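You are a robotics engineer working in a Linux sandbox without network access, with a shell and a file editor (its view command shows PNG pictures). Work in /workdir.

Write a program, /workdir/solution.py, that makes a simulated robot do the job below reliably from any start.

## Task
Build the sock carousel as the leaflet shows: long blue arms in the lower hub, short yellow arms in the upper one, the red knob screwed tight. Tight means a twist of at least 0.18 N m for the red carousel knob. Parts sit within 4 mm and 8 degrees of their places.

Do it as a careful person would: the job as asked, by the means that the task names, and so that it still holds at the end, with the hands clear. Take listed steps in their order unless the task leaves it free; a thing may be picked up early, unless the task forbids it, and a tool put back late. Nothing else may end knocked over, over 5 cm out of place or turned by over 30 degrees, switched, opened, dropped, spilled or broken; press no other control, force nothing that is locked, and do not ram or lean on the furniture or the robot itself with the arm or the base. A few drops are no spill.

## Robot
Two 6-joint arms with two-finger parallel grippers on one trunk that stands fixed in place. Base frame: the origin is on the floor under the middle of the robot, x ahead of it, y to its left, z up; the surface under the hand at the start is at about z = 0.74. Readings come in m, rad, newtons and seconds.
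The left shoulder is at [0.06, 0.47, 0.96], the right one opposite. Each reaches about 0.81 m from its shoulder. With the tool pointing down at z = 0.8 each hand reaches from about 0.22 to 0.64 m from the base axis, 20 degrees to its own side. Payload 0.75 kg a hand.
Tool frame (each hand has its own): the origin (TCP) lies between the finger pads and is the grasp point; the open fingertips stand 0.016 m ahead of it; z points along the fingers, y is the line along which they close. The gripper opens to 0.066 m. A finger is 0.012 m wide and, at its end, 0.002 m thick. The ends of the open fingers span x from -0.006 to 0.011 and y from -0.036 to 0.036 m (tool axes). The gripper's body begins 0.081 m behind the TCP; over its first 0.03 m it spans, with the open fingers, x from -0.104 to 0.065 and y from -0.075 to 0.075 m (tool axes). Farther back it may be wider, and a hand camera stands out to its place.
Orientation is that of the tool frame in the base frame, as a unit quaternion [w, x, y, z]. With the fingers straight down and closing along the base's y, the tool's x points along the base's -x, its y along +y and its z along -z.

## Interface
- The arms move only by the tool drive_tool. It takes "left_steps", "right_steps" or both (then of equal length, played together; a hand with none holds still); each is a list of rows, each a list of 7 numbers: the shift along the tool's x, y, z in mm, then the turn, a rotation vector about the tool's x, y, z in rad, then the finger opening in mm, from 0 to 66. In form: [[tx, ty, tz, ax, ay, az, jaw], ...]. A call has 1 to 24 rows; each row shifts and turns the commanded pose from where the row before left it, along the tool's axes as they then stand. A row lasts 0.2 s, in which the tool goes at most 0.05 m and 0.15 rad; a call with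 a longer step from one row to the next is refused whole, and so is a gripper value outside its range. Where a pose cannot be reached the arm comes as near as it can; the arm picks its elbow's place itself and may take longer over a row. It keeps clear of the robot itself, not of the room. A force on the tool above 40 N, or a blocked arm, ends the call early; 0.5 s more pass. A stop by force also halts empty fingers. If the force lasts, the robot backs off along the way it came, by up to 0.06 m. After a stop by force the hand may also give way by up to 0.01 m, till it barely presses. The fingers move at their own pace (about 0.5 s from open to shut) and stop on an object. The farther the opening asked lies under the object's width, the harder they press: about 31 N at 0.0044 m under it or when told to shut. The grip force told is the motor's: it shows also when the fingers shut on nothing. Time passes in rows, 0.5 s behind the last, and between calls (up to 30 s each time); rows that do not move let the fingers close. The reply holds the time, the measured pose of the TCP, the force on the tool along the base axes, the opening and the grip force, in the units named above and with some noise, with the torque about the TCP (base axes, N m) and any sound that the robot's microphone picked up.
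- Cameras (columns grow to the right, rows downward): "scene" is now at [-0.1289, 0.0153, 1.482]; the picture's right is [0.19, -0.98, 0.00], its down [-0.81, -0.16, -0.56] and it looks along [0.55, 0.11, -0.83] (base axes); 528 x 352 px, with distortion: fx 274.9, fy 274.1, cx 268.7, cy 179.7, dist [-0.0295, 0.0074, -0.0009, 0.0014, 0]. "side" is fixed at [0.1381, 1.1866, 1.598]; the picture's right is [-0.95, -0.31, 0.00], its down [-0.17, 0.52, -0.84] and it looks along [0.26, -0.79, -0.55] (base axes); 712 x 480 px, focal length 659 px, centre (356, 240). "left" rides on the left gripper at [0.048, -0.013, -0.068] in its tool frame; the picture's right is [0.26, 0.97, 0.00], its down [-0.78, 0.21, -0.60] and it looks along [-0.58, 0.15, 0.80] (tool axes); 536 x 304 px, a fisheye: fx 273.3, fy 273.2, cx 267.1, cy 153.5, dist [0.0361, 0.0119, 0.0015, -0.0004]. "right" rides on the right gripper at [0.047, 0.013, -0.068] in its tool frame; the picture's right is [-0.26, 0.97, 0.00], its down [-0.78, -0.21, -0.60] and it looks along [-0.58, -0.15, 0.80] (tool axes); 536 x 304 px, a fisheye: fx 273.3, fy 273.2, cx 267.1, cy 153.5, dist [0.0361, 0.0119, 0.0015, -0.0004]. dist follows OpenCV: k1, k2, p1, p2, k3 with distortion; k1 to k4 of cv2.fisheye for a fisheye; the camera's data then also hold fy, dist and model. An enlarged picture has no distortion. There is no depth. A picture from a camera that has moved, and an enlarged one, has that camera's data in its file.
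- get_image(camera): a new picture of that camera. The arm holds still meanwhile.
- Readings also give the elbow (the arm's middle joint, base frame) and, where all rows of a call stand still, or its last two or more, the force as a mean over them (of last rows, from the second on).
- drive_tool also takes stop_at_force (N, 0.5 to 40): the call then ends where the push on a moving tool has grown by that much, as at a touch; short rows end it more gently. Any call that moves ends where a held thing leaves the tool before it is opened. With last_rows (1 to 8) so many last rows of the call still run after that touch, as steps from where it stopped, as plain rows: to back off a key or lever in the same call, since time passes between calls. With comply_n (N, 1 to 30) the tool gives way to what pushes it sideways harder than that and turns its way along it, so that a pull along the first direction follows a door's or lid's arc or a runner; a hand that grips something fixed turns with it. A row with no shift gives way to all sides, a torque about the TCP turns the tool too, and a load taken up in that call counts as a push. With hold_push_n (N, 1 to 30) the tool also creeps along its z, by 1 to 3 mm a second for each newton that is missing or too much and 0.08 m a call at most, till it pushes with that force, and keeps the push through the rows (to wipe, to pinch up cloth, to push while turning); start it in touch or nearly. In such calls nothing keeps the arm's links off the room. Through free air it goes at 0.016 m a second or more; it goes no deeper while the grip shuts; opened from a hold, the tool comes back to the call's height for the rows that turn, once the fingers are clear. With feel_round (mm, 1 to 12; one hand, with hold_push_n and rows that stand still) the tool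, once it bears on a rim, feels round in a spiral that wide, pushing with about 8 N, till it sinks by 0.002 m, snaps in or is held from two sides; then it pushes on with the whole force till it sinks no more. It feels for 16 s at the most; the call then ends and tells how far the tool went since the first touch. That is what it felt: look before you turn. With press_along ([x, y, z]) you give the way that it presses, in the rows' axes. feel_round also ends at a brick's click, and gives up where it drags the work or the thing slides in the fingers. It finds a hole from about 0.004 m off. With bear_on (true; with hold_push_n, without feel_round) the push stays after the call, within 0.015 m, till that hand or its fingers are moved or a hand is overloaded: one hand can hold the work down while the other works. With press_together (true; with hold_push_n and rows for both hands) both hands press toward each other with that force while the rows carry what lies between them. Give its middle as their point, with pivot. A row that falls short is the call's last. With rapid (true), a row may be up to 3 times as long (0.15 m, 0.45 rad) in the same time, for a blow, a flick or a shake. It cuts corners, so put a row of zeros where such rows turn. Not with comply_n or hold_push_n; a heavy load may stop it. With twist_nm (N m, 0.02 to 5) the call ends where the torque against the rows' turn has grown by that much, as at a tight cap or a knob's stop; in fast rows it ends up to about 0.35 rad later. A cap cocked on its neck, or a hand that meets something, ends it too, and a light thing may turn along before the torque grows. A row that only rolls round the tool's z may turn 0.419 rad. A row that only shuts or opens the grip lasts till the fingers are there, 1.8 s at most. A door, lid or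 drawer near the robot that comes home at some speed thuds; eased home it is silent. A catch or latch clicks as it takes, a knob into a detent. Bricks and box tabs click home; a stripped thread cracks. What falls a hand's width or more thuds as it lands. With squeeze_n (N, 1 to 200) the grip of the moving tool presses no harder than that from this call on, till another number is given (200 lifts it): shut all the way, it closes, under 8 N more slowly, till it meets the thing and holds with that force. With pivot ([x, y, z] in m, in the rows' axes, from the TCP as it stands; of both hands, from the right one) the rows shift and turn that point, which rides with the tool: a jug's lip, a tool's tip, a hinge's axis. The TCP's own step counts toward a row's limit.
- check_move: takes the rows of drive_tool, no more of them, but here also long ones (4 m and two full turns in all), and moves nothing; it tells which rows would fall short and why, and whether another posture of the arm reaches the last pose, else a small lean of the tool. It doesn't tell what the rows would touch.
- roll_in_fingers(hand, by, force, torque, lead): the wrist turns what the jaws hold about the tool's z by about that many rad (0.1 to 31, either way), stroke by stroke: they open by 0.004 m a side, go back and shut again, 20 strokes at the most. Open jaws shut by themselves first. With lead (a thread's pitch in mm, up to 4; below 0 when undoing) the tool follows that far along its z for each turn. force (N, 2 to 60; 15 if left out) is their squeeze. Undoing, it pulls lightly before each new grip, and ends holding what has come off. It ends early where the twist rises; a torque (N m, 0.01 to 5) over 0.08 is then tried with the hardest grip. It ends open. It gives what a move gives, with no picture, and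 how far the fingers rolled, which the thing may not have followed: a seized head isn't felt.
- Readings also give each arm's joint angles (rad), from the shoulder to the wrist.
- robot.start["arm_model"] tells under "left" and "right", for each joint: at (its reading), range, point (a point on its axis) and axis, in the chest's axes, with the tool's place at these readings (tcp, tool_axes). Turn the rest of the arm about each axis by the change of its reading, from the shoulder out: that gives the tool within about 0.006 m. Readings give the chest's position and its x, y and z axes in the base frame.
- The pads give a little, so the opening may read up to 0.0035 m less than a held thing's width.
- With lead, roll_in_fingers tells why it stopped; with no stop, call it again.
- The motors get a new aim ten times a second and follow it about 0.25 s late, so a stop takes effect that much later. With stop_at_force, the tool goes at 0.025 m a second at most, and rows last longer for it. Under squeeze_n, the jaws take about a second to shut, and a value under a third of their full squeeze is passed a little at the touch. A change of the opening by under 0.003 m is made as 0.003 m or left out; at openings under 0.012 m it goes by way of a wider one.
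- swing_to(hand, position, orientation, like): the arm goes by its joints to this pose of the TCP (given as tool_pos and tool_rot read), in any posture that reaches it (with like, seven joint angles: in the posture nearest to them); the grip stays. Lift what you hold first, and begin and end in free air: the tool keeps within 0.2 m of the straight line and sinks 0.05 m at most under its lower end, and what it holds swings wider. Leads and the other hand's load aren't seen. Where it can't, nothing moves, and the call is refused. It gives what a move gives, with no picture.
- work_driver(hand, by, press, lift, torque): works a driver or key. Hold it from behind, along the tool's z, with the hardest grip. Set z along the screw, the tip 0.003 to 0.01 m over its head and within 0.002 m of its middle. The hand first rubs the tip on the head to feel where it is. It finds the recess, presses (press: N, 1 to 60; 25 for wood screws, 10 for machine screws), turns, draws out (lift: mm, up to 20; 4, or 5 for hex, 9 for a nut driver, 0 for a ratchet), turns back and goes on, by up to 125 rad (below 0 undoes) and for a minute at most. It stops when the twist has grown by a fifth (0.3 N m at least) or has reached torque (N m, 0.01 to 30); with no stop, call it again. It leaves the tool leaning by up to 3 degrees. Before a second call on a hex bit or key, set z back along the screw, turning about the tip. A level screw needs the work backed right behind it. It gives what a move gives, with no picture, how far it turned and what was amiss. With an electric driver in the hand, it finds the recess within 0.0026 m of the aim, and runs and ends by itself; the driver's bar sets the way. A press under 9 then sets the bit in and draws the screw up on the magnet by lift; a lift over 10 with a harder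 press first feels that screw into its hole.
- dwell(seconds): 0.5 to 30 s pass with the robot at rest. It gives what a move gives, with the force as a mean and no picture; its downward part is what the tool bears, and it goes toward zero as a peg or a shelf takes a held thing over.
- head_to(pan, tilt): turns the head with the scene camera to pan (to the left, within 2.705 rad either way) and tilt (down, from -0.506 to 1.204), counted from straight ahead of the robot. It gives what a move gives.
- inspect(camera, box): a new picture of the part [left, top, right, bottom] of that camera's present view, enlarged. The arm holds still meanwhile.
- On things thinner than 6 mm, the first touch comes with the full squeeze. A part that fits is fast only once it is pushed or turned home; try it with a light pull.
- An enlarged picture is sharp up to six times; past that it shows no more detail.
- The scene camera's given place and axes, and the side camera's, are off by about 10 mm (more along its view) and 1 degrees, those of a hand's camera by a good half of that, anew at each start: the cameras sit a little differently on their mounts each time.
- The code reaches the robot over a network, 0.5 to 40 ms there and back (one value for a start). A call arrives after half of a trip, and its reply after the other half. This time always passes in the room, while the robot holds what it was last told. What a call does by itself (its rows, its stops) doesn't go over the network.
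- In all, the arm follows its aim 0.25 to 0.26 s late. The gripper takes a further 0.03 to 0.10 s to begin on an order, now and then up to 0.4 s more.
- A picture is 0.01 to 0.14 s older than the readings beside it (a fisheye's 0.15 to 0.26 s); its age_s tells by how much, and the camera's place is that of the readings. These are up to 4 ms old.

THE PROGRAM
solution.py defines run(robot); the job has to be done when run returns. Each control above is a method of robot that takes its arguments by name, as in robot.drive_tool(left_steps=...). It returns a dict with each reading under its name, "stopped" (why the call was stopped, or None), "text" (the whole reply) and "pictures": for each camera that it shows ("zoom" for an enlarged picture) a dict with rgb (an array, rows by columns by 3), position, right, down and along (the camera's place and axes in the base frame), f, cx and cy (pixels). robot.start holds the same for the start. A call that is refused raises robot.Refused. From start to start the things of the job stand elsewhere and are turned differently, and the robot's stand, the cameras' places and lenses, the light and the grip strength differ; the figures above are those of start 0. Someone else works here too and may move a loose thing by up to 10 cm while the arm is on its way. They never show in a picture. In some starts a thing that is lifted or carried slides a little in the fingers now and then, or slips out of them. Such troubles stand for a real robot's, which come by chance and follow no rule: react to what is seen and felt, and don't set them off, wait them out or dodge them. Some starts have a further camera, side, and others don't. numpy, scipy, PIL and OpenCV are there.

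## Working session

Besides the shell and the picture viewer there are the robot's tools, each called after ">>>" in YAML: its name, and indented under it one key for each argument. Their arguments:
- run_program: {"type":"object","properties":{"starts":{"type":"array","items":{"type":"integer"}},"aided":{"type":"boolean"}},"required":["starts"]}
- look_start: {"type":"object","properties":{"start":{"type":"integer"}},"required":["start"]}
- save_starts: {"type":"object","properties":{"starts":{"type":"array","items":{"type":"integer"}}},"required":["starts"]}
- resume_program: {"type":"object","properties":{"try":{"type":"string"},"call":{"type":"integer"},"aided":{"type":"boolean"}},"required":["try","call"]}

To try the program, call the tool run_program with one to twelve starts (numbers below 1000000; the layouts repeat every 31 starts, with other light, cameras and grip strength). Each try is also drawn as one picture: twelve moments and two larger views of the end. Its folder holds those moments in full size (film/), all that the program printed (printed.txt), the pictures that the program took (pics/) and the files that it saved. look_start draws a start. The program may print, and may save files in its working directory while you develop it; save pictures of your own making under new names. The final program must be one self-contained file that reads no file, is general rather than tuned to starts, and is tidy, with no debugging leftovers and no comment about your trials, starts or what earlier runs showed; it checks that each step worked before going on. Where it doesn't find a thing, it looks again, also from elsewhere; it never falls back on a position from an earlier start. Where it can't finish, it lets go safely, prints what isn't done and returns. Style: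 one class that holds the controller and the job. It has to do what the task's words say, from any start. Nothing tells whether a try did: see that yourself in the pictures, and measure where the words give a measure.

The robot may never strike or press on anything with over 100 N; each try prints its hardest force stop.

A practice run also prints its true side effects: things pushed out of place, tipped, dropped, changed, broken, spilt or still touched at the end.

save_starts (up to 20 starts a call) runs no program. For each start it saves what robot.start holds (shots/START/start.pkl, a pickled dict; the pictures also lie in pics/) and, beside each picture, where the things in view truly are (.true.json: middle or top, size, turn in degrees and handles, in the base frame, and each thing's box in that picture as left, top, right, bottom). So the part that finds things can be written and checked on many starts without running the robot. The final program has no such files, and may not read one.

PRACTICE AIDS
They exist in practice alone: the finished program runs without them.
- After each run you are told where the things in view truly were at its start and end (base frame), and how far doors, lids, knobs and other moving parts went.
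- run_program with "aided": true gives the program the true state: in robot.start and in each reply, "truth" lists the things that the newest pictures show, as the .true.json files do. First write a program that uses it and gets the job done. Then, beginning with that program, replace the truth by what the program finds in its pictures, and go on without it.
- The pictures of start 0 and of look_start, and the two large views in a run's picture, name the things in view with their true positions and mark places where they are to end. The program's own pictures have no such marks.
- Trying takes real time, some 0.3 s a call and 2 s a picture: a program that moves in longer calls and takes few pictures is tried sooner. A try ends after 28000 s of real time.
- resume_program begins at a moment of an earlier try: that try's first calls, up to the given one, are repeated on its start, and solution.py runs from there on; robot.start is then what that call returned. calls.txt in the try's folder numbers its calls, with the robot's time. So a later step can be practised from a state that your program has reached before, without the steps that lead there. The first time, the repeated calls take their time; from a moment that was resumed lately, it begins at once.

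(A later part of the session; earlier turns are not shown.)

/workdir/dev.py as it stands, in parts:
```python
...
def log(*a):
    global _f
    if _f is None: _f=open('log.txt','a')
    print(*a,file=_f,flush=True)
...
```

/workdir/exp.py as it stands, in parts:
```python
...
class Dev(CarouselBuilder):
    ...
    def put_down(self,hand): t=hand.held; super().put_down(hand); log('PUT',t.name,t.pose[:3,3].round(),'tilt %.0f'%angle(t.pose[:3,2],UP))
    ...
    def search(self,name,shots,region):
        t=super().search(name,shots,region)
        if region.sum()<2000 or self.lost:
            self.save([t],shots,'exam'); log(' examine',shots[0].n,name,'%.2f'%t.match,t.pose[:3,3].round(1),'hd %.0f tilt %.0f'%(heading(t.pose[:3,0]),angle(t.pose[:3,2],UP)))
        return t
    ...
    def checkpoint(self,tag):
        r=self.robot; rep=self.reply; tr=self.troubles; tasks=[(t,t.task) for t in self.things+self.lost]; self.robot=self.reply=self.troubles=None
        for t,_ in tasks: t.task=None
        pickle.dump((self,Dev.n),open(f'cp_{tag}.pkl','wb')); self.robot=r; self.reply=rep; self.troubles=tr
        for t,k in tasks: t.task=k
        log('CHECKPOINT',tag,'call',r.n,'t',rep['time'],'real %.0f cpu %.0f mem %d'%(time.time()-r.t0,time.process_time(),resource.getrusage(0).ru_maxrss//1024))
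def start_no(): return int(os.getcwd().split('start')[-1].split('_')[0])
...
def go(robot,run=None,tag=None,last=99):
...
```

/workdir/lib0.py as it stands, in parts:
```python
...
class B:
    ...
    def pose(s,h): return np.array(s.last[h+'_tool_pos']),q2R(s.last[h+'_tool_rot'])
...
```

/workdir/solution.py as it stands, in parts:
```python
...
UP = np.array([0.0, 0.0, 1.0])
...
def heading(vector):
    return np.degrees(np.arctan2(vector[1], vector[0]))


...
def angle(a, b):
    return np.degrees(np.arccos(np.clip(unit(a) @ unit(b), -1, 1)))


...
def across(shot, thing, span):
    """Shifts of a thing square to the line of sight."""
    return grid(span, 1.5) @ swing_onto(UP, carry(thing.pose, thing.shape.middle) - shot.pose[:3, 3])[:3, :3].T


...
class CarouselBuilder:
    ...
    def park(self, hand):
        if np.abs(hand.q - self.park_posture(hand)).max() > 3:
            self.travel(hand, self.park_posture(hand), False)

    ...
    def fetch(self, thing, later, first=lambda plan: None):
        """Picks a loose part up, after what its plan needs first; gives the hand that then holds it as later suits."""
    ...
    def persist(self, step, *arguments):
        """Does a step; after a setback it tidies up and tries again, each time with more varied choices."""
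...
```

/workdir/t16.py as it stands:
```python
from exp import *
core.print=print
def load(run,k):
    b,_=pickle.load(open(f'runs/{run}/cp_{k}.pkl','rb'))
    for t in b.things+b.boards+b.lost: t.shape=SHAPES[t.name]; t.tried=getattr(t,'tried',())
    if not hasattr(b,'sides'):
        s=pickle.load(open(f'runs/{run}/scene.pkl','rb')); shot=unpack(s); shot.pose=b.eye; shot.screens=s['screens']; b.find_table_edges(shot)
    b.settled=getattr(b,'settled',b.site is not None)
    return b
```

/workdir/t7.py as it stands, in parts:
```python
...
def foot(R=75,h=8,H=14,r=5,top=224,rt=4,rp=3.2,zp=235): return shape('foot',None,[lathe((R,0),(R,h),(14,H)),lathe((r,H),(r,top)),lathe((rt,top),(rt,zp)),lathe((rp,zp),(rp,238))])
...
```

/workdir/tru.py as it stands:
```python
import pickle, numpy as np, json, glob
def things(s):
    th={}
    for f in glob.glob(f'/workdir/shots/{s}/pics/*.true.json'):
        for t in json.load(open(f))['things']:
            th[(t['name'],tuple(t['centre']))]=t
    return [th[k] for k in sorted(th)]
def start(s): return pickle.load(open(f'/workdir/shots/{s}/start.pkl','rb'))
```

```bash
cd /workdir && cat v5.py && grep -n "settled" core.py && sed -n '/def set_foot/,/def add_round/p' core.py | head -120; cat runs/031_start100/printed.txt runs/031_start101/printed.txt runs/031_start99/printed.txt | cut -c1-300
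```

```text
from t16 import *
import glob
b=load('028_start70',0); b.sag=0; b.daring=0
for side,name in ((0,'blue arm'),(1,'yellow arm')):
    B=b.boards[side]; arm=next(t for t in b.things if t.name==name); b.things=[t for t in b.things if t is arm or t.name=='foot' or t.name not in PARTS[b.hands[side].name]]
    for x,y,dz in [(27.8,40,0),(27.8,53,-2),(31,0,0),(35,66,0),(42,60,1),(56.2,47,0),(14.2,60,0),(69.8,60,0),(52,72,2)]:
        o=[]
        for tried in ((),((4.7,7.5,0),)):
            arm.pose=B.pose@at(x,y,31+dz)@rz(-90); arm.tried=tried; b.sag=0; t=time.process_time()
            p=b.plan_take(arm); o.append(p and '%s x%d lean%d jaw%.0f room %.1f cost %.0f %.1fs'%(p.grasp.family,p.grasp.style[0],p.grasp.style[2],p.jaw,p.room,p.cost,time.process_time()-t))
        print(name,x,y,dz,o)
922:        self.sides, self.settled = np.array([-580.0, 580]), False
2325:        if self.site is None or self.settled and norm((self.foot.pose[:3, 3] - self.site)[:2]) > 30:
2326:            self.site, self.settled = self.choose_site(), False
2327:        if not self.settled:
2330:            self.settled = True
    def set_foot(self):
        """Gets the foot to a good site with room round it; chooses the site anew if the foot was moved off it."""
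        if self.site is None or self.settled and norm((self.foot.pose[:3, 3] - self.site)[:2]) > 30:
            self.site, self.settled = self.choose_site(), False
        if not self.settled:
            self.make_room()
            self.slide_foot()
            self.settled = True

    def slide_foot(self):
        """Slides the foot to its site, by its rod."""
        foot = self.foot
        self.find_foot()
        shift = (self.site - foot.pose[:3, 3]) * (1, 1, 0)
        if norm(shift) < 9:
            return
        built = [thing for thing in self.things if thing.fitted]
        clouds = {hand: self.obstacles(hand, built, self.park_posture(self.other(hand))) for hand in self.hands}

        def later(hand, grasp):
            way = [self.fine(hand, at(*shift * share) @ foot.pose @ grasp.tool) for share in (1, 0.5)]
            hindered = (q is None or self.clearance(hand, q, clouds[hand], 30) < 8 for q in way)
            if not 30 < grasp.style[1] < 85 or any(hindered):
                return np.inf
            return abs(way[0][3]) / 10 + abs(grasp.style[1] - 65) / 5 + grasp.middle[2] / 15

        plans = filter(None, (self.choose_grasp(hand, foot, later) for hand in self.hands))
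        plan = min(plans, key=lambda plan: plan.cost, default=None)
        if plan is None:
            raise RuntimeError("the foot cannot be taken")
        self.take(foot, plan, 20)
        hand = plan.hand
        goal = at(*shift) @ hand.pose
        self.glide(hand, at(z=4) @ goal, 6, False)
        self.shift(hand, (goal[:3, 3] - hand.pose[:3, 3]) * (1, 1, 0))
        self.relax(hand)
        foot.pose = at(*foot.pose[:2, 3], TABLE)
        self.restack(foot)
        self.let_go(hand, 20)
        self.park(hand)
        self.find_foot()
        if norm((self.site - foot.pose[:3, 3])[:2]) > 14 + self.daring:
            raise RuntimeError("the foot did not get to its site")

    def find_foot(self, least=0):
        """Looks with the scene camera whether the foot stands more than a least distance off its place."""
        foot = self.foot
        shot = self.overview(carry(foot.pose, foot.shape.key), 25)
        shot.screens = shot.screens + self.built(foot)
        seen = Record(shape=foot.shape, pose=at(*foot.pose[:2, 3], TABLE))
        if self.locate(seen, shot, 25, doubt=((8, 8, 1), 0.1)) < 0.45:
            loose = [thing for thing in self.things if not thing.fitted]
            known, self.things = self.things, loose
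            seen = self.search("foot", [self.overview(TABLE_VIEW)], self.area(0))
            self.things = known
        if seen.match > 0.4 and norm((seen.pose - foot.pose)[:3, 3]) > least:
            foot.pose = seen.pose
            self.restack(foot)

    # ------------------------------------------------------------------------ the arms

    def ways_in(self, hand, grip, hub, headings):
        """For each heading at which an arm with this grip can be put into a hub: the cost and the postures."""
        core, ways, room = self.core(), [], None
        for bearing in headings:
            tool = slot_pose(placed(rz(bearing), hub.pose[:3, 3]), 0) @ inv(grip)
            q, low = self.fine(hand, at(z=TENON + 25) @ tool), self.fine(hand, tool)
            if q is not None and low is not None and np.abs(q - low).max() < 25:
                room = room or room_round(hand_bodies(18), carry(inv(tool), core), 12)
                if room < (1.5 if hand.held else 5):
                    return []
                cramped = inverse(hand, at(z=TENON + 70) @ tool) is None
                cost = strain(q) + strain(low) / 2 + 90 / room + 40 * cramped
                ways.append(Record(cost=cost, heading=bearing, q=q, low=low))
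        return ways

    def way_in(self, hand, grip, hub, turning):
        """The best way to a free slot, if need be after turning the hub."""
        slots = {k: heading(slot_pose(hub.pose, k)[:3, 0]) for k in range(5) if k not in hub.arms}
        others = [bearing for bearing in range(0, 360, 20)
                  if min(abs(wrap(bearing - slot)) for slot in slots.values()) > 6]
        ways = self.ways_in(hand, grip, hub, [*slots.values(), *(others if turning and hub.arms else ())])
        for way in ways:
            way.slot = min(slots, key=lambda k: abs(wrap(way.heading - slots[k])))
            way.turn = wrap(way.heading - slots[way.slot])
            way.turn *= abs(way.turn) > 3
            way.cost += (25 + abs(way.turn) / 15) * bool(way.turn)
        return min(ways, key=lambda way: way.cost, default=Record(cost=np.inf, turn=0))

    def stroke(self, hand, hub, turn):
        """The best path for a fingertip that turns a hub by one of its arms, or None."""
        axis, best = hub.pose[:3, 3], None
        home, way = heading(axis - hand.shoulder), np.sign(turn)
        other = self.other(hand)
        cloud = self.obstacles(hand, hub.arms.values(), other.q if other.held else self.park_posture(other))
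        own = np.vstack([carry(arm.pose, arm.shape.points) for arm in hub.arms.values()])
        for arm, lean, roll in itertools.product(hub.arms.values(), (0, 20, 35, 50), (0, 180)):
            radius, first = arm.shape.end - 5, heading(arm.pose[:3, 0])
            tool = rz(home) @ ry(180 - lean) @ rz(roll) @ at(-2.5, 0, -16)
            facing = np.radians(first + turn - home)
            girth = 3.7 + 6.5 * abs(np.sin(facing)) + 3 * abs(np.cos(facing))
            last = first + turn - np.degrees(girth / radius) * way
            bearings = np.linspace(first - 20 * way, last, int(abs(turn) / 5) + 6)
            poses = [at(*carry(at(*axis) @ rz(bearing), (radius, 0, 23))) @ tool for bearing in bearings]
            path = [self.fine(hand, pose) for pose in (at(z=35) @ poses[0], *poses, at(z=35) @ poses[-1])]
            if all(q is not None for q in path) and np.abs(np.diff(path, axis=0)).max() < 25:
                cost = np.mean([strain(q) for q in path]) + lean / 3 + roll / 60
                if ((best is None or cost < best.cost) and self.clearance(hand, path[1], own, 0, None, 8) > 5
                        and all(self.clearance(hand, q, cloud, 0, None, 15) > 10 for q in path)):
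                    best = Record(cost=cost, hand=hand, path=path)
        return best

    def turn_hub(self, hub, turn):
        """Turns a hub by about so many degrees, or by a part of that if no more can be reached."""
        for turn in turn, turn / 2, turn - 360 * np.sign(turn), turn / 4:
            strokes = [self.stroke(hand, hub, turn) for hand in self.hands if not hand.held]
            if any(strokes):
                break
        else:
            raise RuntimeError("the hub cannot be turned")
Setback: the blue arm slipped out of the fingers.
Setback: the blue arm cannot be taken.
Setback: the blue arm was missed.
Setback: the blue arm cannot be taken.
Setback: the blue arm cannot be taken.
Setback: the blue arm was missed.
Setback: the blue arm was missed.
Setback: the blue arm was missed.
Setback: the blue arm was missed.
Setback: the blue arm was missed.
Setback: the blue arm was missed.
Not done: arm 5 of the blue hub, the spool, the yellow hub, arm 1 of the yellow hub, arm 2 of the yellow hub, arm 3 of the yellow hub, arm 4 of the yellow hub, arm 5 of the yellow hub, the cover, setting the knob on the rod, lining the arms up, screwing the knob on, tightening the knob.
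Setback: the blue hub is no longer in its place.
Setback: the blue arm was missed.
Setback: the blue arm was missed.
Setback: the blue arm was missed.
Setback: no free way for the left hand.
Setback: the blue arm was missed.
Setback: the blue arm was missed.
Setback: the blue arm was missed.
Setback: the blue arm was missed.
Setback: the post was missed.
Setback: the post was missed.
Setback: the post was missed.
Setback: the blue arm does not go in.
Setback: the yellow arm does not go in.
```

```bash
cd /workdir && ls runs/031_start100 runs/031_start100/film runs/031_start100/pics | head -60; cat mont.py; sed -n '/^def board_shape/,/^def /p;/^BOARD/p' core.py | head -60; sed -n 375,435p core.py
```

```text
runs/031_start100:
calls.txt
film
film.png
pics
printed.txt
solution.py

runs/031_start100/film:
00_0s.png
01_50s.png
02_84s.png
03_156s.png
04_219s.png
05_318s.png
06_504s.png
07_712s.png
08_926s.png
09_1106s.png
10_1298s.png
11_1491s.png

runs/031_start100/pics:
000_left.json
000_left.png
000_right.json
000_right.png
000_scene.json
000_scene.png
000_side.json
000_side.png
008_scene.json
008_scene.png
009_zoom.json
009_zoom.png
010_zoom.json
010_zoom.png
011_zoom.json
011_zoom.png
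012_zoom.json
012_zoom.png
013_zoom.json
013_zoom.png
014_zoom.json
014_zoom.png
018_zoom.json
018_zoom.png
021_zoom.json
021_zoom.png
026_zoom.json
026_zoom.png
030_zoom.json
030_zoom.png
035_zoom.json
035_zoom.png
040_zoom.json
040_zoom.png
043_zoom.json
043_zoom.png
047_zoom.json
import cv2, numpy as np, sys, glob
def mont(files,out='/workdir/v/a.png',cols=3,w=536,label=True):
    ims=[]
    for f in files:
        im=cv2.imread(f) if isinstance(f,str) else f
        im=cv2.resize(im,(w,int(im.shape[0]*w/im.shape[1])),interpolation=cv2.INTER_AREA if im.shape[1]>w else cv2.INTER_CUBIC)
        if isinstance(f,str) and label: cv2.putText(im,f.split('/')[-1][:-4],(3,14),0,0.5,(0,255,255),1)
        ims.append(im)
    rows=[]
    for i in range(0,len(ims),cols):
        r=ims[i:i+cols]; h=max(a.shape[0] for a in r)
        r=[np.pad(a,((0,h-a.shape[0]),(0,0),(0,0))) for a in r]+[np.zeros((h,w,3),np.uint8)]*(cols-len(r))
        rows.append(np.hstack(r))
    cv2.imwrite(out,np.vstack(rows))
if __name__=='__main__':
    mont(sys.argv[3:],cols=int(sys.argv[1]),w=int(sys.argv[2]))
def board_shape(dowels):
    """A board with its rack of two notched rails, and its dowels."""
    rails = [block((x - 3, x + 3), (-100, 100), (8, 35)) for x in (21, 63)]
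    notches = [block((x - 3, x + 3), (y + side - 2, y + side + 2), (35, 42))
               for x in (21, 63) for y in range(-80, 81, 40) for side in (-7, 7)]
    dowels = [lathe((6, 8), (6, 24)) + (x, y, 0) for x, y in dowels]
    return shape("board", "wood", [block((-130, 130), (-125, 125), (0, 8))], extras=rails + notches + dowels,
                 half=np.array([130, 125]))


SHAPES = {
    "foot": shape("foot", None, [lathe((75, 0), (75, 11), (14, 20)), lathe((4.95, 20), (4.95, 224.4)),
                                 lathe((3.9, 224.4), (3.9, 235.6)), lathe((3.1, 235.6), (3.1, 238))]),
    "post": shape("post", None, [lathe((12, 0), (12, 75))],
                  [(ring(radius, z), kind) for radius, kind in ((12, "edge"), (6.5, "dark")) for z in (0, 75)]),
    "blue hub": hub_shape("blue"),
    "blue arm": arm_shape("blue", 121.7, (46, 80, 114)),
    "spool": shape("spool", None, [lathe((27, 10.7), (27, 13.5)), lathe((11.5, 13.5), (11.5, 56))],
                   [(ring(11.5, 56), "edge"), (ring(5.6, 56), "dark")], [lathe((11.5, 0), (11.5, 10.7))]),
    "yellow hub": hub_shape("yellow"),
    "yellow arm": arm_shape("yellow", 87.8, (46, 80)),
    "cover": shape("cover", "teal", [lathe((28, 10.7), (28, 18.8), (22.3, 23), (11, 26)),
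                                     lathe((11.5, 0), (11.5, 10.7))], [(ring(5.6, 26), "dark")]),
    "knob": shape("knob", "red", [lathe((9.4, 0), (9.4, 14)), lathe((14.2, 14), (14.2, 25.8), (9.7, 28))], rough=0.6),
    "canopy": shape("canopy", None, [lathe((156, 96), (156, 129)), lathe((107, 176), (107, 209))]),
    "left board": board_shape([(-75, -16)]),
    "right board": board_shape([(-75, 89), (-75, -89)]),
}
# The heights at which a round part can be gripped, each with its width there.
HOLDS = {"foot": {60: 10, 90: 10, 150: 10, 215: 10}, "post": {60: 24, 45: 24}, "hub": {14: 58, 17: 58},
         "spool": {42: 23, 34: 23}, "cover": {15: 56}, "knob": {20: 29, 3: 19}}
# How far a part leans when it lies on its side, and how high above the table it sits on the rod.
SIDE_TILTS = {"post": 90, "hub": 90, "spool": 110, "cover": 30, "knob": 72}
SEATS = {"foot": 0, "post": 20, "blue hub": 95, "spool": 119, "yellow hub": 175, "cover": 199, "knob": 225}
PARTS = {"left": ["blue hub", "knob", *["blue arm"] * 5, "post"],
         "right": ["yellow hub", "cover", *["yellow arm"] * 5, "spool"]}

FINGER = np.vstack([block((-4, 9), (0.5, 3), (16,)), block((-32, 32), (0.5, 26), (-60, -81))])
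FINGERS = [solid(FINGER), solid(FINGER * (1, -1, 1))]
HAND_BODY = [solid(block((-35, 35), (-75, 75), (-81, -125))), solid(block((-35, 35), (-35, 35), (-125, -200))),
             solid(block((-104, -30), (-24, 24), (-81, -140))), solid(block((25, 65), (-28, 28), (-54, -90)))]
HAND_POINTS, FINGER_POINTS = skin(HAND_BODY, 10), skin(FINGERS[:1], 6)
LOW_CORNERS = np.vstack([block((-4, 9), (-10, 10), (16,)), *(piece.corners for piece in HAND_BODY)])
FOREARM_POINTS = np.vstack([ring(45, z, 12) for z in range(0, 331, 15)])
FOREARM = solid(np.vstack([ring(35, 0, 8), ring(35, 330, 8)]))
LEAFLET_ROOM = block((410,), range(-290, 291, 10), range(0, 301, 10))
BODY_ROOM, WRIST_RADIUS = 4, 50
SPARES = 20, 13, 9  # by how much the jaws may stand wider than what they take, the best first
TABLE, STAND_FRONT, STAND_TOP, BOARD_TOP = 740.0, 215, 835.0, 8
SLOT_RADIUS, ROD_TOP, RAIL_TOP, TENON = 18.5, 238, 35, 20.3
KNOB_GRIP, STROKE, PITCH = 27, 330, 1.25
TWIST = 0.3  # N m as read: the 0.18 that count as tight, the wrist's friction and a reserve
ATTEMPTS = 8
TABLE_VIEW = block((260, 780), (-520, 640), (TABLE, TABLE + 60))


def finger_poses(tool, jaw):
    return abs(q[3]) / 8 + max(abs(q[4]) - 60, 0) / 3 + max(25 - abs(q[4]), 0) + max(45 - q[2], 0) / 2


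def worth_mending(hand, error):
    """An error of place without the part along a stretched arm, which only wide swings of its joints would mend."""
    along, spare = unit(links(hand, hand.q)[2][:3, 3] - hand.shoulder), np.clip((50 - hand.q[2]) / 5, 0, 3.5)
    return error - along * np.clip(error @ along, -spare, spare)


def slot_pose(hub_pose, k):
    return hub_pose @ rz(72 * k) @ at(SLOT_RADIUS, 0, 24)


def arm_grasps(end):
    """Ways to hold an arm: by its bar, by a peg or over both; a skewed one squares up as the jaws shut."""
    found = []

    def add(x, z, side, offsets, width, skews, about=rx, deeper=4.5, spares=SPARES, cost=0):
        square = at(x, 0, z) @ side @ ry(180 + lean) @ rz(turn)
        for offset, skew in itertools.product(offsets, skews):
            found.append(Record(tool=at(x, 0, z) @ about(skew) @ at(-x, 0, -z) @ square @ at(*offset), width=width,
                                grip=inv(square @ at(*offset)), middle=np.array([x, 0, z]), across=square[:3, 1],
                                deeper=-deeper * side[:3, 2], style=(x, z, lean, turn, side.tobytes(), offset[2]),
                                cost=cost + abs(skew) + abs(offset[1]) / 2 + max(-z - 6, 0) + 12 * (width > 20),
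                                spares=spares, family=(z, width, deeper)))

    def back(overlap):
        """How far the TCP stays behind the middle for the fingertips' lowest corner to pass that by an overlap."""
        return 16 - (overlap - 6.5 * abs(np.sin(np.radians(lean)))) / np.cos(np.radians(lean))

    for x, lean, turn in itertools.product((14, 22, 30, 38, 46, 54, 63, 72, 85, 100), range(-60, 61, 15), (0, 180)):
        add(x, 4.7, rx(0), [(-2, 0, -11), (-2, 0, -5)], 7.5, (0, -20, 20, -35, 35), deeper=0)
    # An arm that stands beside a rail is held by its top edge, with the jaws too narrow to get round the rail.
    for x, lean, turn in itertools.product(range(28, 93, 4), (0, -15, 15), (0, 180)):
        add(x, 7, rx(0), [(-2.5, 0, -back(-0.5))], 7.5, (0,), deeper=6.5, spares=(8,), cost=15 + abs(lean) / 2)
    for lean, turn, roll in itertools.product(range(-45, 46, 15), (0, 180), (90, -90, 180)):
        offsets = [(-2.5, shift, -back(2.5)) for shift in (0, -4, 4)]
        for x in 21, 28, 63, 97:
            add(x - lean / 6, 4.7, rx(roll), offsets, 7.5 if roll == 180 else 9.5, (0, -10, 10, -20, 20))
        for x, width, length in ((0, 10.9, TENON), (46, 9, 23), (80, 9, 23), (114, 9, 23)) if roll != 180 else ():
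            add(x - lean / 6, 4.75 - length / 2, rx(roll), offsets[:1], 9.5 + length, (0, -20, 20), ry)
            for z in (-11, -16) if x < 100 else ():
                add(x, z, rx(roll) @ rz(90), offsets[:1], width, (0, -20, 20), ry)
    return [grasp for grasp in found if grasp.middle[0] < end - 6]


def round_grasps(model):
    """Ways to hold a round part across its axis; the steepest leans are for one that lies upside down."""
    found = []
    leans = (0, 15, 25, 32, 40, 50, 62, 70, 80, 90, 115, 140, 165, 180, -15, -30, -65)
    for (height, width), lean, back in itertools.product(HOLDS[model.kind].items(), leans, (6, 11)):
        tool = at(z=height) @ ry(180 - lean) @ at(*((0, 0, -back - 2) if model.kind == "knob" else (-2, 0, -back)))
        if room_round(hand_bodies(width + 2), carry(inv(tool), model.points), 5) > 0:
            found += [Record(tool=rz(bearing) @ tool, width=width, grip=inv(rz(bearing) @ tool), middle=height * UP,
                             across=None, deeper=np.zeros(3), style=(height, lean, back), cost=back - 6,
                             spares=SPARES, family=lean)
                      for bearing in range(0, 360, 15)]
    return found


@functools.cache
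```

```bash
cd /workdir && cat > x32.py <<'EOF'
from exp import *
def later(hand,grasp):
    return 0.3*grasp.middle[0] if abs(grasp.across[1])>0.9 and grasp.grip[2,2]<0 and not grasp.deeper.any() else np.inf
def channel(robot):
    b=go(robot,last=0)
    try:
        b.site=b.foot.pose[:3,3].copy(); b.settled=True
        B=b.boards[0]
        def arms(): return [t for t in b.things if t.name=='blue arm']
        for t in arms(): p=inv(B.pose)@t.pose; log('arm',p[:3,3].round(1),'hd %.0f tilt %.0f'%(heading(p[:3,0]),angle(p[:3,2],UP)))
        arm=max(arms(),key=lambda t:abs((inv(B.pose)@t.pose)[1,0]))
        def once():
            hand=b.fetch(arm,later); log('HELD',hand.name,hand.grasp.family,hand.width); b.put_down(hand); b.park(hand)
        log('STEP channel'); b.persist(once); b.checkpoint(1)
        log('DONE')
    except Exception: log('FAILED',traceback.format_exc())
def run(robot):
    if start_no()==99: go(robot,last=2)
    else: channel(robot)
EOF
printf "import sys; sys.path.insert(0,'/workdir')\nfrom x32 import run\n" > solution.py && cd /tmp && python3 -c "import runpy; runpy.run_path('/workdir/solution.py')['run']"
```

```text
(no output)
```

View /workdir/runs/031_start100/film/00_0s.png

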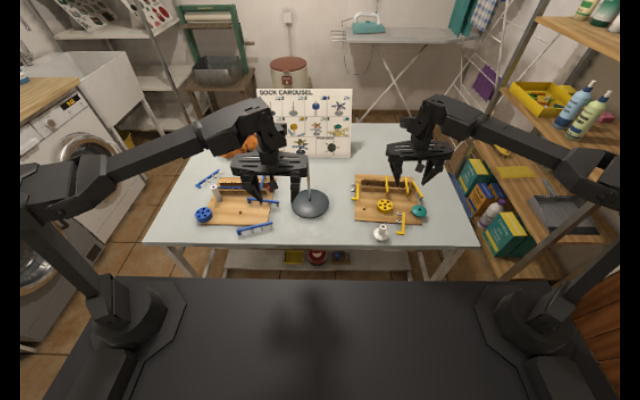

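>>> run_program:
  starts: [100,101,99]

```text
start 100: the program ran to its end; ended at 333 s after 225 calls; force stops 0; side effects: none; picture: runs/032_start100/film.png
truly, at the start (base frame, m): carousel foot middle [0.538, 0.075, 0.859], turned -158.0 degrees; blue hub middle [0.463, 0.47, 0.76], turned 82.0 degrees; long blue peg arm middle [0.679, 0.523, 0.744], turned -34.0 degrees; long blue peg arm middle [0.592, 0.4, 0.764], turned -90.0 degrees; long blue peg arm middle [0.406, 0.265, 0.756], turned -72.0 degrees; long blue peg arm middle [0.526, 0.255, 0.764], turned -98.0 degrees; long blue peg arm middle [0.616, 0.274, 0.768], turned 0.0 degrees; yellow hub middle [0.513, -0.212, 0.76], turned 172.0 degrees; short yellow peg arm middle [0.6, -0.105, 0.752], turned -5.0 degrees; short yellow peg arm middle [0.44, -0.261, 0.751], turned -11.0 degrees; short yellow peg arm middle [0.617, -0.232, 0.768], turned -4.0 degrees; short yellow peg arm middle [0.591, -0.351, 0.764], turned -169.0 degrees; short yellow peg arm middle [0.611, -0.311, 0.768], turned -4.0 degrees; white carousel post middle [0.549, 0.439, 0.785], turned -9.0 degrees; white flanged spool middle [0.39, -0.184, 0.768], turned -52.0 degrees; teal hub cover middle [0.488, -0.338, 0.761], turned 63.0 degrees
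truly, at the end (base frame, m): carousel foot middle [0.538, 0.075, 0.859], turned -158.0 degrees; blue hub middle [0.465, 0.47, 0.76], turned 82.0 degrees; long blue peg arm middle [0.679, 0.523, 0.744], turned -34.0 degrees; long blue peg arm middle [0.47, -0.46, 0.756], turned 0.0 degrees; long blue peg arm middle [0.406, 0.265, 0.756], turned -72.0 degrees; long blue peg arm middle [0.527, 0.255, 0.764], turned -99.0 degrees; long blue peg arm middle [0.617, 0.274, 0.768], turned 0.0 degrees; yellow hub middle [0.557, -0.174, 0.76], turned 173.0 degrees; short yellow peg arm middle [0.6, -0.105, 0.752], turned -5.0 degrees; short yellow peg arm middle [0.44, -0.261, 0.751], turned -11.0 degrees; short yellow peg arm middle [0.617, -0.232, 0.768], turned -4.0 degrees; short yellow peg arm middle [0.591, -0.351, 0.764], turned -169.0 degrees; short yellow peg arm middle [0.611, -0.311, 0.768], turned -4.0 degrees; white carousel post middle [0.551, 0.439, 0.785], turned -10.0 degrees; white flanged spool middle [0.39, -0.184, 0.768], turned -52.0 degrees; teal hub cover middle [0.488, -0.338, 0.761], turned 63.0 degrees

start 101: the program ran to its end; ended at 192 s after 134 calls; force stops 0; side effects: none; picture: runs/032_start101/film.png
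truly, at the start (base frame, m): carousel foot middle [0.569, 0.087, 0.859], turned -75.0 degrees; blue hub middle [0.494, 0.524, 0.752], turned -11.0 degrees; long blue peg arm middle [0.634, 0.491, 0.762], turned -99.0 degrees; long blue peg arm middle [0.595, 0.376, 0.768], turned -2.0 degrees; long blue peg arm middle [0.389, 0.413, 0.756], turned -118.0 degrees; long blue peg arm middle [0.522, 0.258, 0.764], turned -111.0 degrees; long blue peg arm middle [0.617, 0.296, 0.764], turned -86.0 degrees; yellow hub middle [0.432, -0.231, 0.76], turned -149.0 degrees; short yellow peg arm middle [0.601, -0.155, 0.768], turned 0.0 degrees; short yellow peg arm middle [0.601, -0.195, 0.768], turned 0.0 degrees; short yellow peg arm middle [0.601, -0.235, 0.768], turned 0.0 degrees; short yellow peg arm middle [0.492, -0.301, 0.752], turned -7.0 degrees; short yellow peg arm middle [0.534, -0.349, 0.752], turned 174.0 degrees; white carousel post middle [0.689, 0.476, 0.785], turned 163.0 degrees; white flanged spool middle [0.49, -0.112, 0.776], turned 3.0 degrees; teal hub cover middle [0.417, -0.353, 0.756], turned 161.0 degrees
truly, at the end (base frame, m): carousel foot middle [0.569, 0.087, 0.859], turned -75.0 degrees; blue hub middle [0.494, 0.524, 0.752], turned -11.0 degrees; long blue peg arm middle [0.634, 0.491, 0.762], turned -99.0 degrees; long blue peg arm middle [0.595, 0.376, 0.768], turned -2.0 degrees; long blue peg arm middle [0.389, 0.413, 0.756], turned -118.0 degrees; long blue peg arm middle [0.522, 0.258, 0.764], turned -111.0 degrees; long blue peg arm middle [0.466, 0.376, 0.764], turned -119.0 degrees; yellow hub middle [0.432, -0.231, 0.76], turned -149.0 degrees; short yellow peg arm middle [0.601, -0.155, 0.768], turned 0.0 degrees;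 short yellow peg arm middle [0.601, -0.195, 0.768], turned 0.0 degrees; short yellow peg arm middle [0.601, -0.235, 0.768], turned 0.0 degrees; short yellow peg arm middle [0.492, -0.301, 0.752], turned -7.0 degrees; short yellow peg arm middle [0.534, -0.349, 0.752], turned 174.0 degrees; white carousel post middle [0.689, 0.476, 0.785], turned 163.0 degrees; white flanged spool middle [0.49, -0.112, 0.776], turned 3.0 degrees; teal hub cover middle [0.417, -0.353, 0.756], turned 161.0 degrees

start 99: the program ran to its end; ended at 349 s after 246 calls; force stops 0; side effects: none; picture: runs/032_start99/film.png
truly, at the start (base frame, m): carousel foot middle [0.482, 0.006, 0.859], turned -40.0 degrees; blue hub middle [0.421, 0.262, 0.758], turned -8.0 degrees; long blue peg arm middle [0.396, 0.417, 0.756], turned 53.0 degrees; long blue peg arm middle [0.622, 0.462, 0.749], turned 11.0 degrees; long blue peg arm middle [0.618, 0.325, 0.768], turned 0.0 degrees; long blue peg arm middle [0.618, 0.285, 0.768], turned 0.0 degrees; long blue peg arm middle [0.618, 0.245, 0.768], turned 0.0 degrees; yellow hub middle [0.51, -0.314, 0.76], turned 84.0 degrees; short yellow peg arm middle [0.589, -0.15, 0.75], turned -162.0 degrees; short yellow peg arm middle [0.601, -0.245, 0.768], turned 0.0 degrees; short yellow peg arm middle [0.601, -0.285, 0.768], turned 0.0 degrees; short yellow peg arm middle [0.601, -0.325, 0.768], turned 0.0 degrees; short yellow peg arm middle [0.601, -0.365, 0.768], turned 0.0 degrees; white carousel post middle [0.436, 0.332, 0.785], turned 67.0 degrees; white flanged spool middle [0.406, -0.181, 0.768], turned -74.0 degrees; teal hub cover middle [0.451, -0.402, 0.761], turned 7.0 degrees
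truly, at the end (base frame, m): carousel foot middle [0.426, 0.11, 0.859], turned -38.0 degrees; blue hub middle [0.421, 0.262, 0.758], turned -8.0 degrees; long blue peg arm middle [0.396, 0.417, 0.756], turned 53.0 degrees; long blue peg arm middle [0.622, 0.462, 0.749], turned 11.0 degrees; long blue peg arm middle [0.618, 0.325, 0.768], turned 0.0 degrees; long blue peg arm middle [0.618, 0.285, 0.768], turned 0.0 degrees; long blue peg arm middle [0.618, 0.245, 0.768], turned 0.0 degrees; yellow hub middle [0.51, -0.314, 0.76], turned 84.0 degrees; short yellow peg arm middle [0.589, -0.15, 0.75], turned -162.0 degrees; short yellow peg arm middle [0.601, -0.245, 0.768], turned 0.0 degrees; short yellow peg arm middle [0.601, -0.285, 0.768], turned 0.0 degrees; short yellow peg arm middle [0.601, -0.325, 0.768], turned 0.0 degrees; short yellow peg arm middle [0.601, -0.365, 0.768], turned 0.0 degrees; white carousel post middle [0.426, 0.11, 0.798], turned -7.0 degrees; white flanged spool middle [0.406, -0.181, 0.768], turned -74.0 degrees; teal hub cover middle [0.451, -0.402, 0.761], turned 7.0 degrees
```

```bash
cd /workdir && cp core.py solution.py && for s in 100 101; do echo == $s; sed -n '/^CHECKPOINT 0/,$p' runs/032_start$s/log.txt | cut -c1-220 | grep -v "^  creep" | head -70; done
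```

```text
== 100
CHECKPOINT 0 call 174 t 236.5 real 380 cpu 84 mem 268
DONE
arm [ 36.9 104.4  30.7] hd -91 tilt 6
arm [-24.1 -41.7  32. ] hd -99 tilt 1
arm [  0.2 -80.6  35.2] hd 0 tilt 1
arm [ 78.7 207.6   4. ] hd -35 tilt 88
arm [-170.4  -33.    23.4] hd -72 tilt 0
STEP channel
 examine 41 blue arm 0.92 [591.  449.9 769.5] hd -91 tilt 3
plan blue arm [591. 450. 770.] ('left', 'right', (84, 7, 0, 0), (14, 4.7, -60, 0), 'room 3.9 cost 52', array([-11.,  63.,  48.,  -1.,  73.,  80.])) 29.7s
 locate 43 arm 0.73 69 [590.91 449.6  769.5 ] [ 0.25 -0.12 -0.01  0.    0.    0.01]
  glide left [590. 363. 815.] miss [-1.1 -0.2 -2.6] [ 0.2 -0.   0.1] q [-11.  61.  47.  -1.  76.  80.] F [2.7, -0.6, 3.3] w 16.0
 deeper [-0.4  0.  -4.7]
  jaw left (0, 200) 7.2 22.0 [ 0.1 -0.2  0.1]
  glide left [590. 363. 834.] miss [ 0.3 -0.2  2.5] [-0.3 -0.1 -0. ] q [-11.  60.  46.  -1.  77.  80.] F [-1.7, 0.1, -5.2] w 7.2
meeting [ -56.   50.   52.    1.   43. -151.] [422. -60. 930.] 0.8s
 refused swing_to it found no way there; nothing moved
 refused left [-11.  56.  42.  -1.  86.  80.] -> [ -56.   29.   44.    1.   72. -151.] [ 371.   14. 1150.] room 60 other [-14. -17. 112.  -0.  75.   1.]
  glide right [ 429. -125.  985.] miss [ 0.7  1.4 -3. ] [-0.4 -0.2  0. ] q [ 42.  26.  75.   3.  57. -61.] F [1.9, 1.8, 4.2] w 28.0
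  jaw right (0, 200) 7.2 21.5 [ 0.3  0.3 -0.5]
  glide left [393. -18. 942.] miss [-1.4 -0.2 -0.6] [-0.4 -0.1 -0. ] q [ -56.   39.   69.    1.   37. -152.] F [6.9, -9.7, -0.4] w 23.2
HELD right (4.7, 7.5, 0) 7.2
  glide right [ 411. -460.  789.] miss [-0.3  0.1 -1.5] [-0.   0.3  0.1] q [  3.  30. 139.   4. -34.  -1.] F [-0.8, -0.7, 4.1] w 7.2
 sink False 15.7 of 25.0 extra calls -2
  glide right [ 375. -460.  808.] miss [-2.  -0.   0.5] [ 0.2 -0.1  0.1] q [  3.  22. 146.   3. -32.  -1.] F [5.8, -0.2, -8.3] w 18.0
PUT blue arm [ 406. -460.  760.] tilt 0
CHECKPOINT 1 call 225 t 332.9 real 539 cpu 121 mem 268
DONE
== 101
CHECKPOINT 0 call 105 t 151.7 real 250 cpu 67 mem 341
DONE
arm [-25.2 -43.5  31.1] hd -110 tilt 1
arm [-156.3  106.2   21.8] hd -117 tilt 1
arm [44.1 -0.3 31.6] hd -85 tilt 0
arm [ 70.2 196.1  20.1] hd -98 tilt 7
arm [-33.4  22.2  34.6] hd -0 tilt 2
STEP channel
 examine 24 blue arm 0.94 [600.6 354.6 767.1] hd -87 tilt 4
plan blue arm [601. 355. 767.] ('left', 'left', (22, 4.7, 0, 180), (22, 4.7, 0, 180), 'room 1.6 cost 43', array([ -16.,   55.,   68.,    7.,   42., -113.])) 6.8s
 locate 26 arm 0.72 68 [600.14 355.89 767.14] [-1.35 -0.41 -0.01  0.01 -0.02  0.39]
  glide left [598. 336. 805.] miss [-1.2  0.4 -3. ] [-0.3 -0.  -0.2] q [ -16.   52.   68.    7.   44. -113.] F [3.4, -1.4, 3.5] w 20.9
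  jaw left (0, 200) 7.0 24.7 [ 1.4 -0.1  0.4]
  glide left [600. 336. 828.] miss [ 1.9 -0.2  1.9] [ 0.3 -0.2  0.1] q [ -15.   50.   67.    5.   48. -112.] F [-0.9, -0.8, -4.9] w 7.0
HELD left (4.7, 7.5, 0) 7.0
  glide left [473. 413. 799.] miss [ 0.1  0.9 -1. ] [-0.3  0.  -0.2] q [ -8.  39.  93.  -0.  48. -67.] F [1.6, -0.6, 2.5] w 7.0
 sink False 16.2 of 25.0 extra calls -1
  glide left [474. 412. 835.] miss [ 1.5 -0.8  1.8] [ 0.3 -0.1  0.2] q [ -8.  36.  90.  -0.  55. -67.] F [-1.7, 0.4, -4.5] w 18.0
PUT blue arm [483. 430. 769.] tilt 1
CHECKPOINT 1 call 134 t 192.2 real 305 cpu 77 mem 341
DONE
```

```bash
cd /workdir && sed -n '/^STEP 2/,$p' runs/032_start99/log.txt | cut -c1-220 | head -90
```

```text
STEP 2 the post
 examine 31 post 0.99 [440.9 323.2 749.3] hd -1 tilt 0
plan post [441. 323. 749.] ('left', 'left', (60, 80, 6), (60, 80, 6), 'room 8.0 cost 15', array([-47.,  53., 122., -62., -78.,   5.])) 11.0s
 locate 33 post 0.52 3 [453.57 327.43 749.28] [12.59  4.38 -0.01  0.   -0.   -0.  ]
  glide left [448. 326. 834.] miss [ 1.2  0.6 -0.4] [-0.2  0.2 -0.1] q [-45.  48. 123. -60. -76.   8.] F [-3.4, 2.1, 4.9] w 43.7
  creep [ 1.2  0.6 -5.5] cmd [ 1.3  0.7 -5.5] -> [-0.4  0.   0.4] F [-3.4, 2.7, 5.4] ex 0.8
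  creep [-0.4  0.  -8.6] cmd [-1.2 -1.5 -8.6] -> [-0.7 -0.1 -0. ] F [-2.6, 3.0, 5.7] ex 0.1
  creep [-0.7 -0.1 -8. ] cmd [-0.6 -0.4 -8. ] -> [-0.2 -1.  -1. ] F [-2.8, 3.1, 5.6] ex 1.5
  jaw left (0, 200) 18.9 28.4 [-0.  -0.9 -0.2]
  glide left [435. 322. 854.] miss [0.3 1.  1.8] [-0.2 -0.4  0. ] q [-47.  43. 125. -64. -74.  10.] F [3.9, -2.6, -7.8] w 44.0
PRINT Setback: the post was missed. ['add_round', 'onto_rod', 'fetch', 'pick_up', 'take']
 locate 34 foot 0.65 42 [427.69  99.7  740.3 ] [ 0.15  0.    0.3   0.12  0.02 -0.  ]
 locate 35 board 0.69 52 [566.4  313.87 739.49] [ 0.36  0.66 -0.02 -0.    0.01  0.63]
 locate 36 board 0.83 98 [ 561.5  -287.86  737.35] [ 1.51 -0.1  -0.02  0.    0.01 -0.09]
 examine 37 post 0.99 [441.1 323.  749. ] hd -0 tilt 0
plan post [441. 323. 749.] ('left', 'left', (45, 70, 6), (45, 70, 6), 'room 8.0 cost 27', array([-45.,  49., 123., -63., -66.,   8.])) 12.1s
 locate 39 post 0.94 100 [439.99 323.58 749.01] [-1.13  0.52  0.    0.    0.    0.02]
  glide left [435. 322. 820.] miss [-0.  -0.3 -0.6] [ 0.   0.1 -0.1] q [-45.  44. 124. -64. -64.  12.] F [-2.2, 3.5, 4.9] w 44.0
  creep [-0.  -0.3 -5.6] cmd [-0.1 -0.4 -5.7] -> [-0.4  0.  -0.1] F [-3.0, 3.0, 5.1] ex 0.8
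  creep [-0.4  0.  -9.1] cmd [-0.4  0.  -9.1] -> [ 0.1  0.  -0.3] F [-3.1, 3.5, 5.5] ex 1.3
  creep [ 0.1  0.  -8.3] cmd [ 0.8  1.9 -8.3] -> [-0.1  0.7  0.1] F [-4.1, 2.4, 5.1] ex 0.5
  jaw left (0, 200) 22.9 28.4 [ 1.  -0.3 -0.2]
  glide left [436. 321. 843.] miss [ 0.5 -0.7  1.8] [ 0.4 -0.  -0. ] q [-45.  39. 125. -65. -63.  15.] F [2.8, -4.1, -8.2] w 22.9
 grip 40 [ 0.   1.  -1.   0.4  0.4 -0.4]
enter left post cost=19.0 q=[-37.  14. 104.  75. -23. -66.] fall=0 low=[-37.  50. 110.  29. -52. -11.]
  glide left [ 425.  104. 1053.] miss [-0.3 -1.2 -1.2] [ 0.2 -0.1 -0.2] q [-37.  13. 104.  76. -23. -67.] F [1.5, -1.4, 2.9] w 22.9
 observe [41] True 0.98 0.88 [0.91] part [-0.  -0.6 -0.  -0.3 -1.   0. ] work [-2.3  3.2 -0.6] [-0.  0. -0.] cam [-4.8 -4.7  1.7] sep 0 tip [ 1.7  0.7 25.3]
  creep [ -1.2   1.4 -14.3] cmd [ -0.6   2.  -14.4] -> [-1.6  1.6 -1.9] F [1.0, -1.4, 4.1] ex 1.4
 observe [42, 43] True 0.98 0.84 [0.88 0.92] part [-0.5 -0.1 -0.4  0.1 -0.2  0. ] work [-0.4 -0.1 -0.6] [-0.  0.  0.] cam [-5.  -3.8 -0.7] [-2.1 -5.1  1.9] sep 67 tip [ 0.9  1.2 10.5]
  creep [-1.4  0.6 -4.5] cmd [-3.1 -1.1 -4.6] -> [ 0.2  0.7 -2.3] F [1.4, 0.2, 2.4] ex 0.6
  creep [ 0.2  0.7 -4.3] cmd [ 2.   2.5 -4.3] -> [-0.3  0.5 -1.3] F [0.1, -0.7, 3.5] ex 1.7
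  creep [-0.2  0.2 -8.3] cmd [-0.2  0.2 -8.3] -> [-0.8 -0.4 -0.2] F [-0.1, -1.7, 3.0] ex 1.6
  creep [-0.4 -0.2 -7. ] cmd [-2.2 -2.  -7. ] -> [-0.1  0.4  0. ] F [0.5, 0.0, 3.0] ex 1.6
  creep [-0.   0.2 -7. ] cmd [ 1.7  2.  -7. ] -> [-0.2  0.4 -1.4] F [-0.3, -1.7, 5.0] ex 2.6
  creep [-0.1  0.2 -7. ] cmd [-0.1  0.2 -7. ] -> [-0.8 -0.5  1. ] F [1.1, -1.1, 3.3] ex 1.9
 sink True 28.8 of 29.3 extra calls 0
  creep [  0.    0.  -15.8] cmd [  0.   -0.  -15.8] -> [-0.6  0.3 -3.3] F [0.8, -2.0, 3.2] ex 3.3
  creep [ -0.3   0.1 -15.8] cmd [ -2.   -1.6 -15.8] -> [-0.1 -0.2  1.2] F [1.7, 0.1, 3.9] ex 1.8
  creep [ -0.   -0.1 -15.8] cmd [ -0.   -0.1 -15.8] -> [-0.4  0.2 -0.4] F [1.4, -1.4, 4.6] ex 2.2
  creep [ -0.2   0.1 -15.8] cmd [ -0.3  -0.  -15.8] -> [-0.3  0.4  0.2] F [1.1, -0.5, 2.8] ex 2.2
  creep [ -0.2   0.2 -15.8] cmd [  1.6   2.  -15.8] -> [ 0.3 -0.1 -1.8] F [2.3, -3.8, 4.7] ex 3.5
  creep [  0.1  -0.  -15.8] cmd [  0.1  -0.  -15.8] -> [ 0.2 -0.4  1.3] F [1.6, -3.2, 3.5] ex 2.1
  creep [  0.1  -0.2 -15.8] cmd [ -1.6  -1.8 -15.8] -> [-0.4  0.   0.5] F [1.0, -0.6, 3.2] ex 1.7
  creep [ -0.2   0.  -15.8] cmd [ -0.2   0.  -15.8] -> [ 0.4 -0.2  0.3] F [0.4, -0.9, 4.6] ex 1.4
  creep [  0.2  -0.1 -15.8] cmd [  5.1  -0.9 -12.2] -> [0.  0.3 0.1] F [-6.1, 2.6, 4.8] ex 1.1
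  creep [  0.    0.2 -15.8] cmd [  0.    0.2 -15.8] -> [ 0.1 -0.1  0. ] F [-5.5, 4.1, 5.2] ex 0.9
  creep [  0.1  -0.1 -15.8] cmd [ -1.7  -1.9 -15.8] -> [ 0.2 -0.1  0.1] F [-4.2, 1.5, 4.5] ex 0.6
  creep [  0.1  -0.  -15.8] cmd [  1.9   1.8 -15.8] -> [-0.1  0.3  0.3] F [-4.4, 2.8, 4.9] ex 0.8
 sink True 188.1 of 189.6 extra calls 0
  creep [ 0.  0. -5.] cmd [ 0. -0. -5.] -> [ 0.1 -0.1 -0.9] F [-5.3, 2.1, 6.2] ex 1.5
 sink True 4.1 of 5.0 extra calls 0
  glide left [401. 148. 826.] miss [-0.1  0.4  0.1] [-0.   0.1 -0. ] q [-33.  44. 120.  30. -58.  -9.] F [4.8, -2.7, -6.9] w 33.7
 height 44 post -0.1 [0.88 0.67] cam [-3.6 -1.   1.5]
confirm post True
CHECKPOINT 2 call 246 t 348.7 real 538 cpu 106 mem 294
DONE
```

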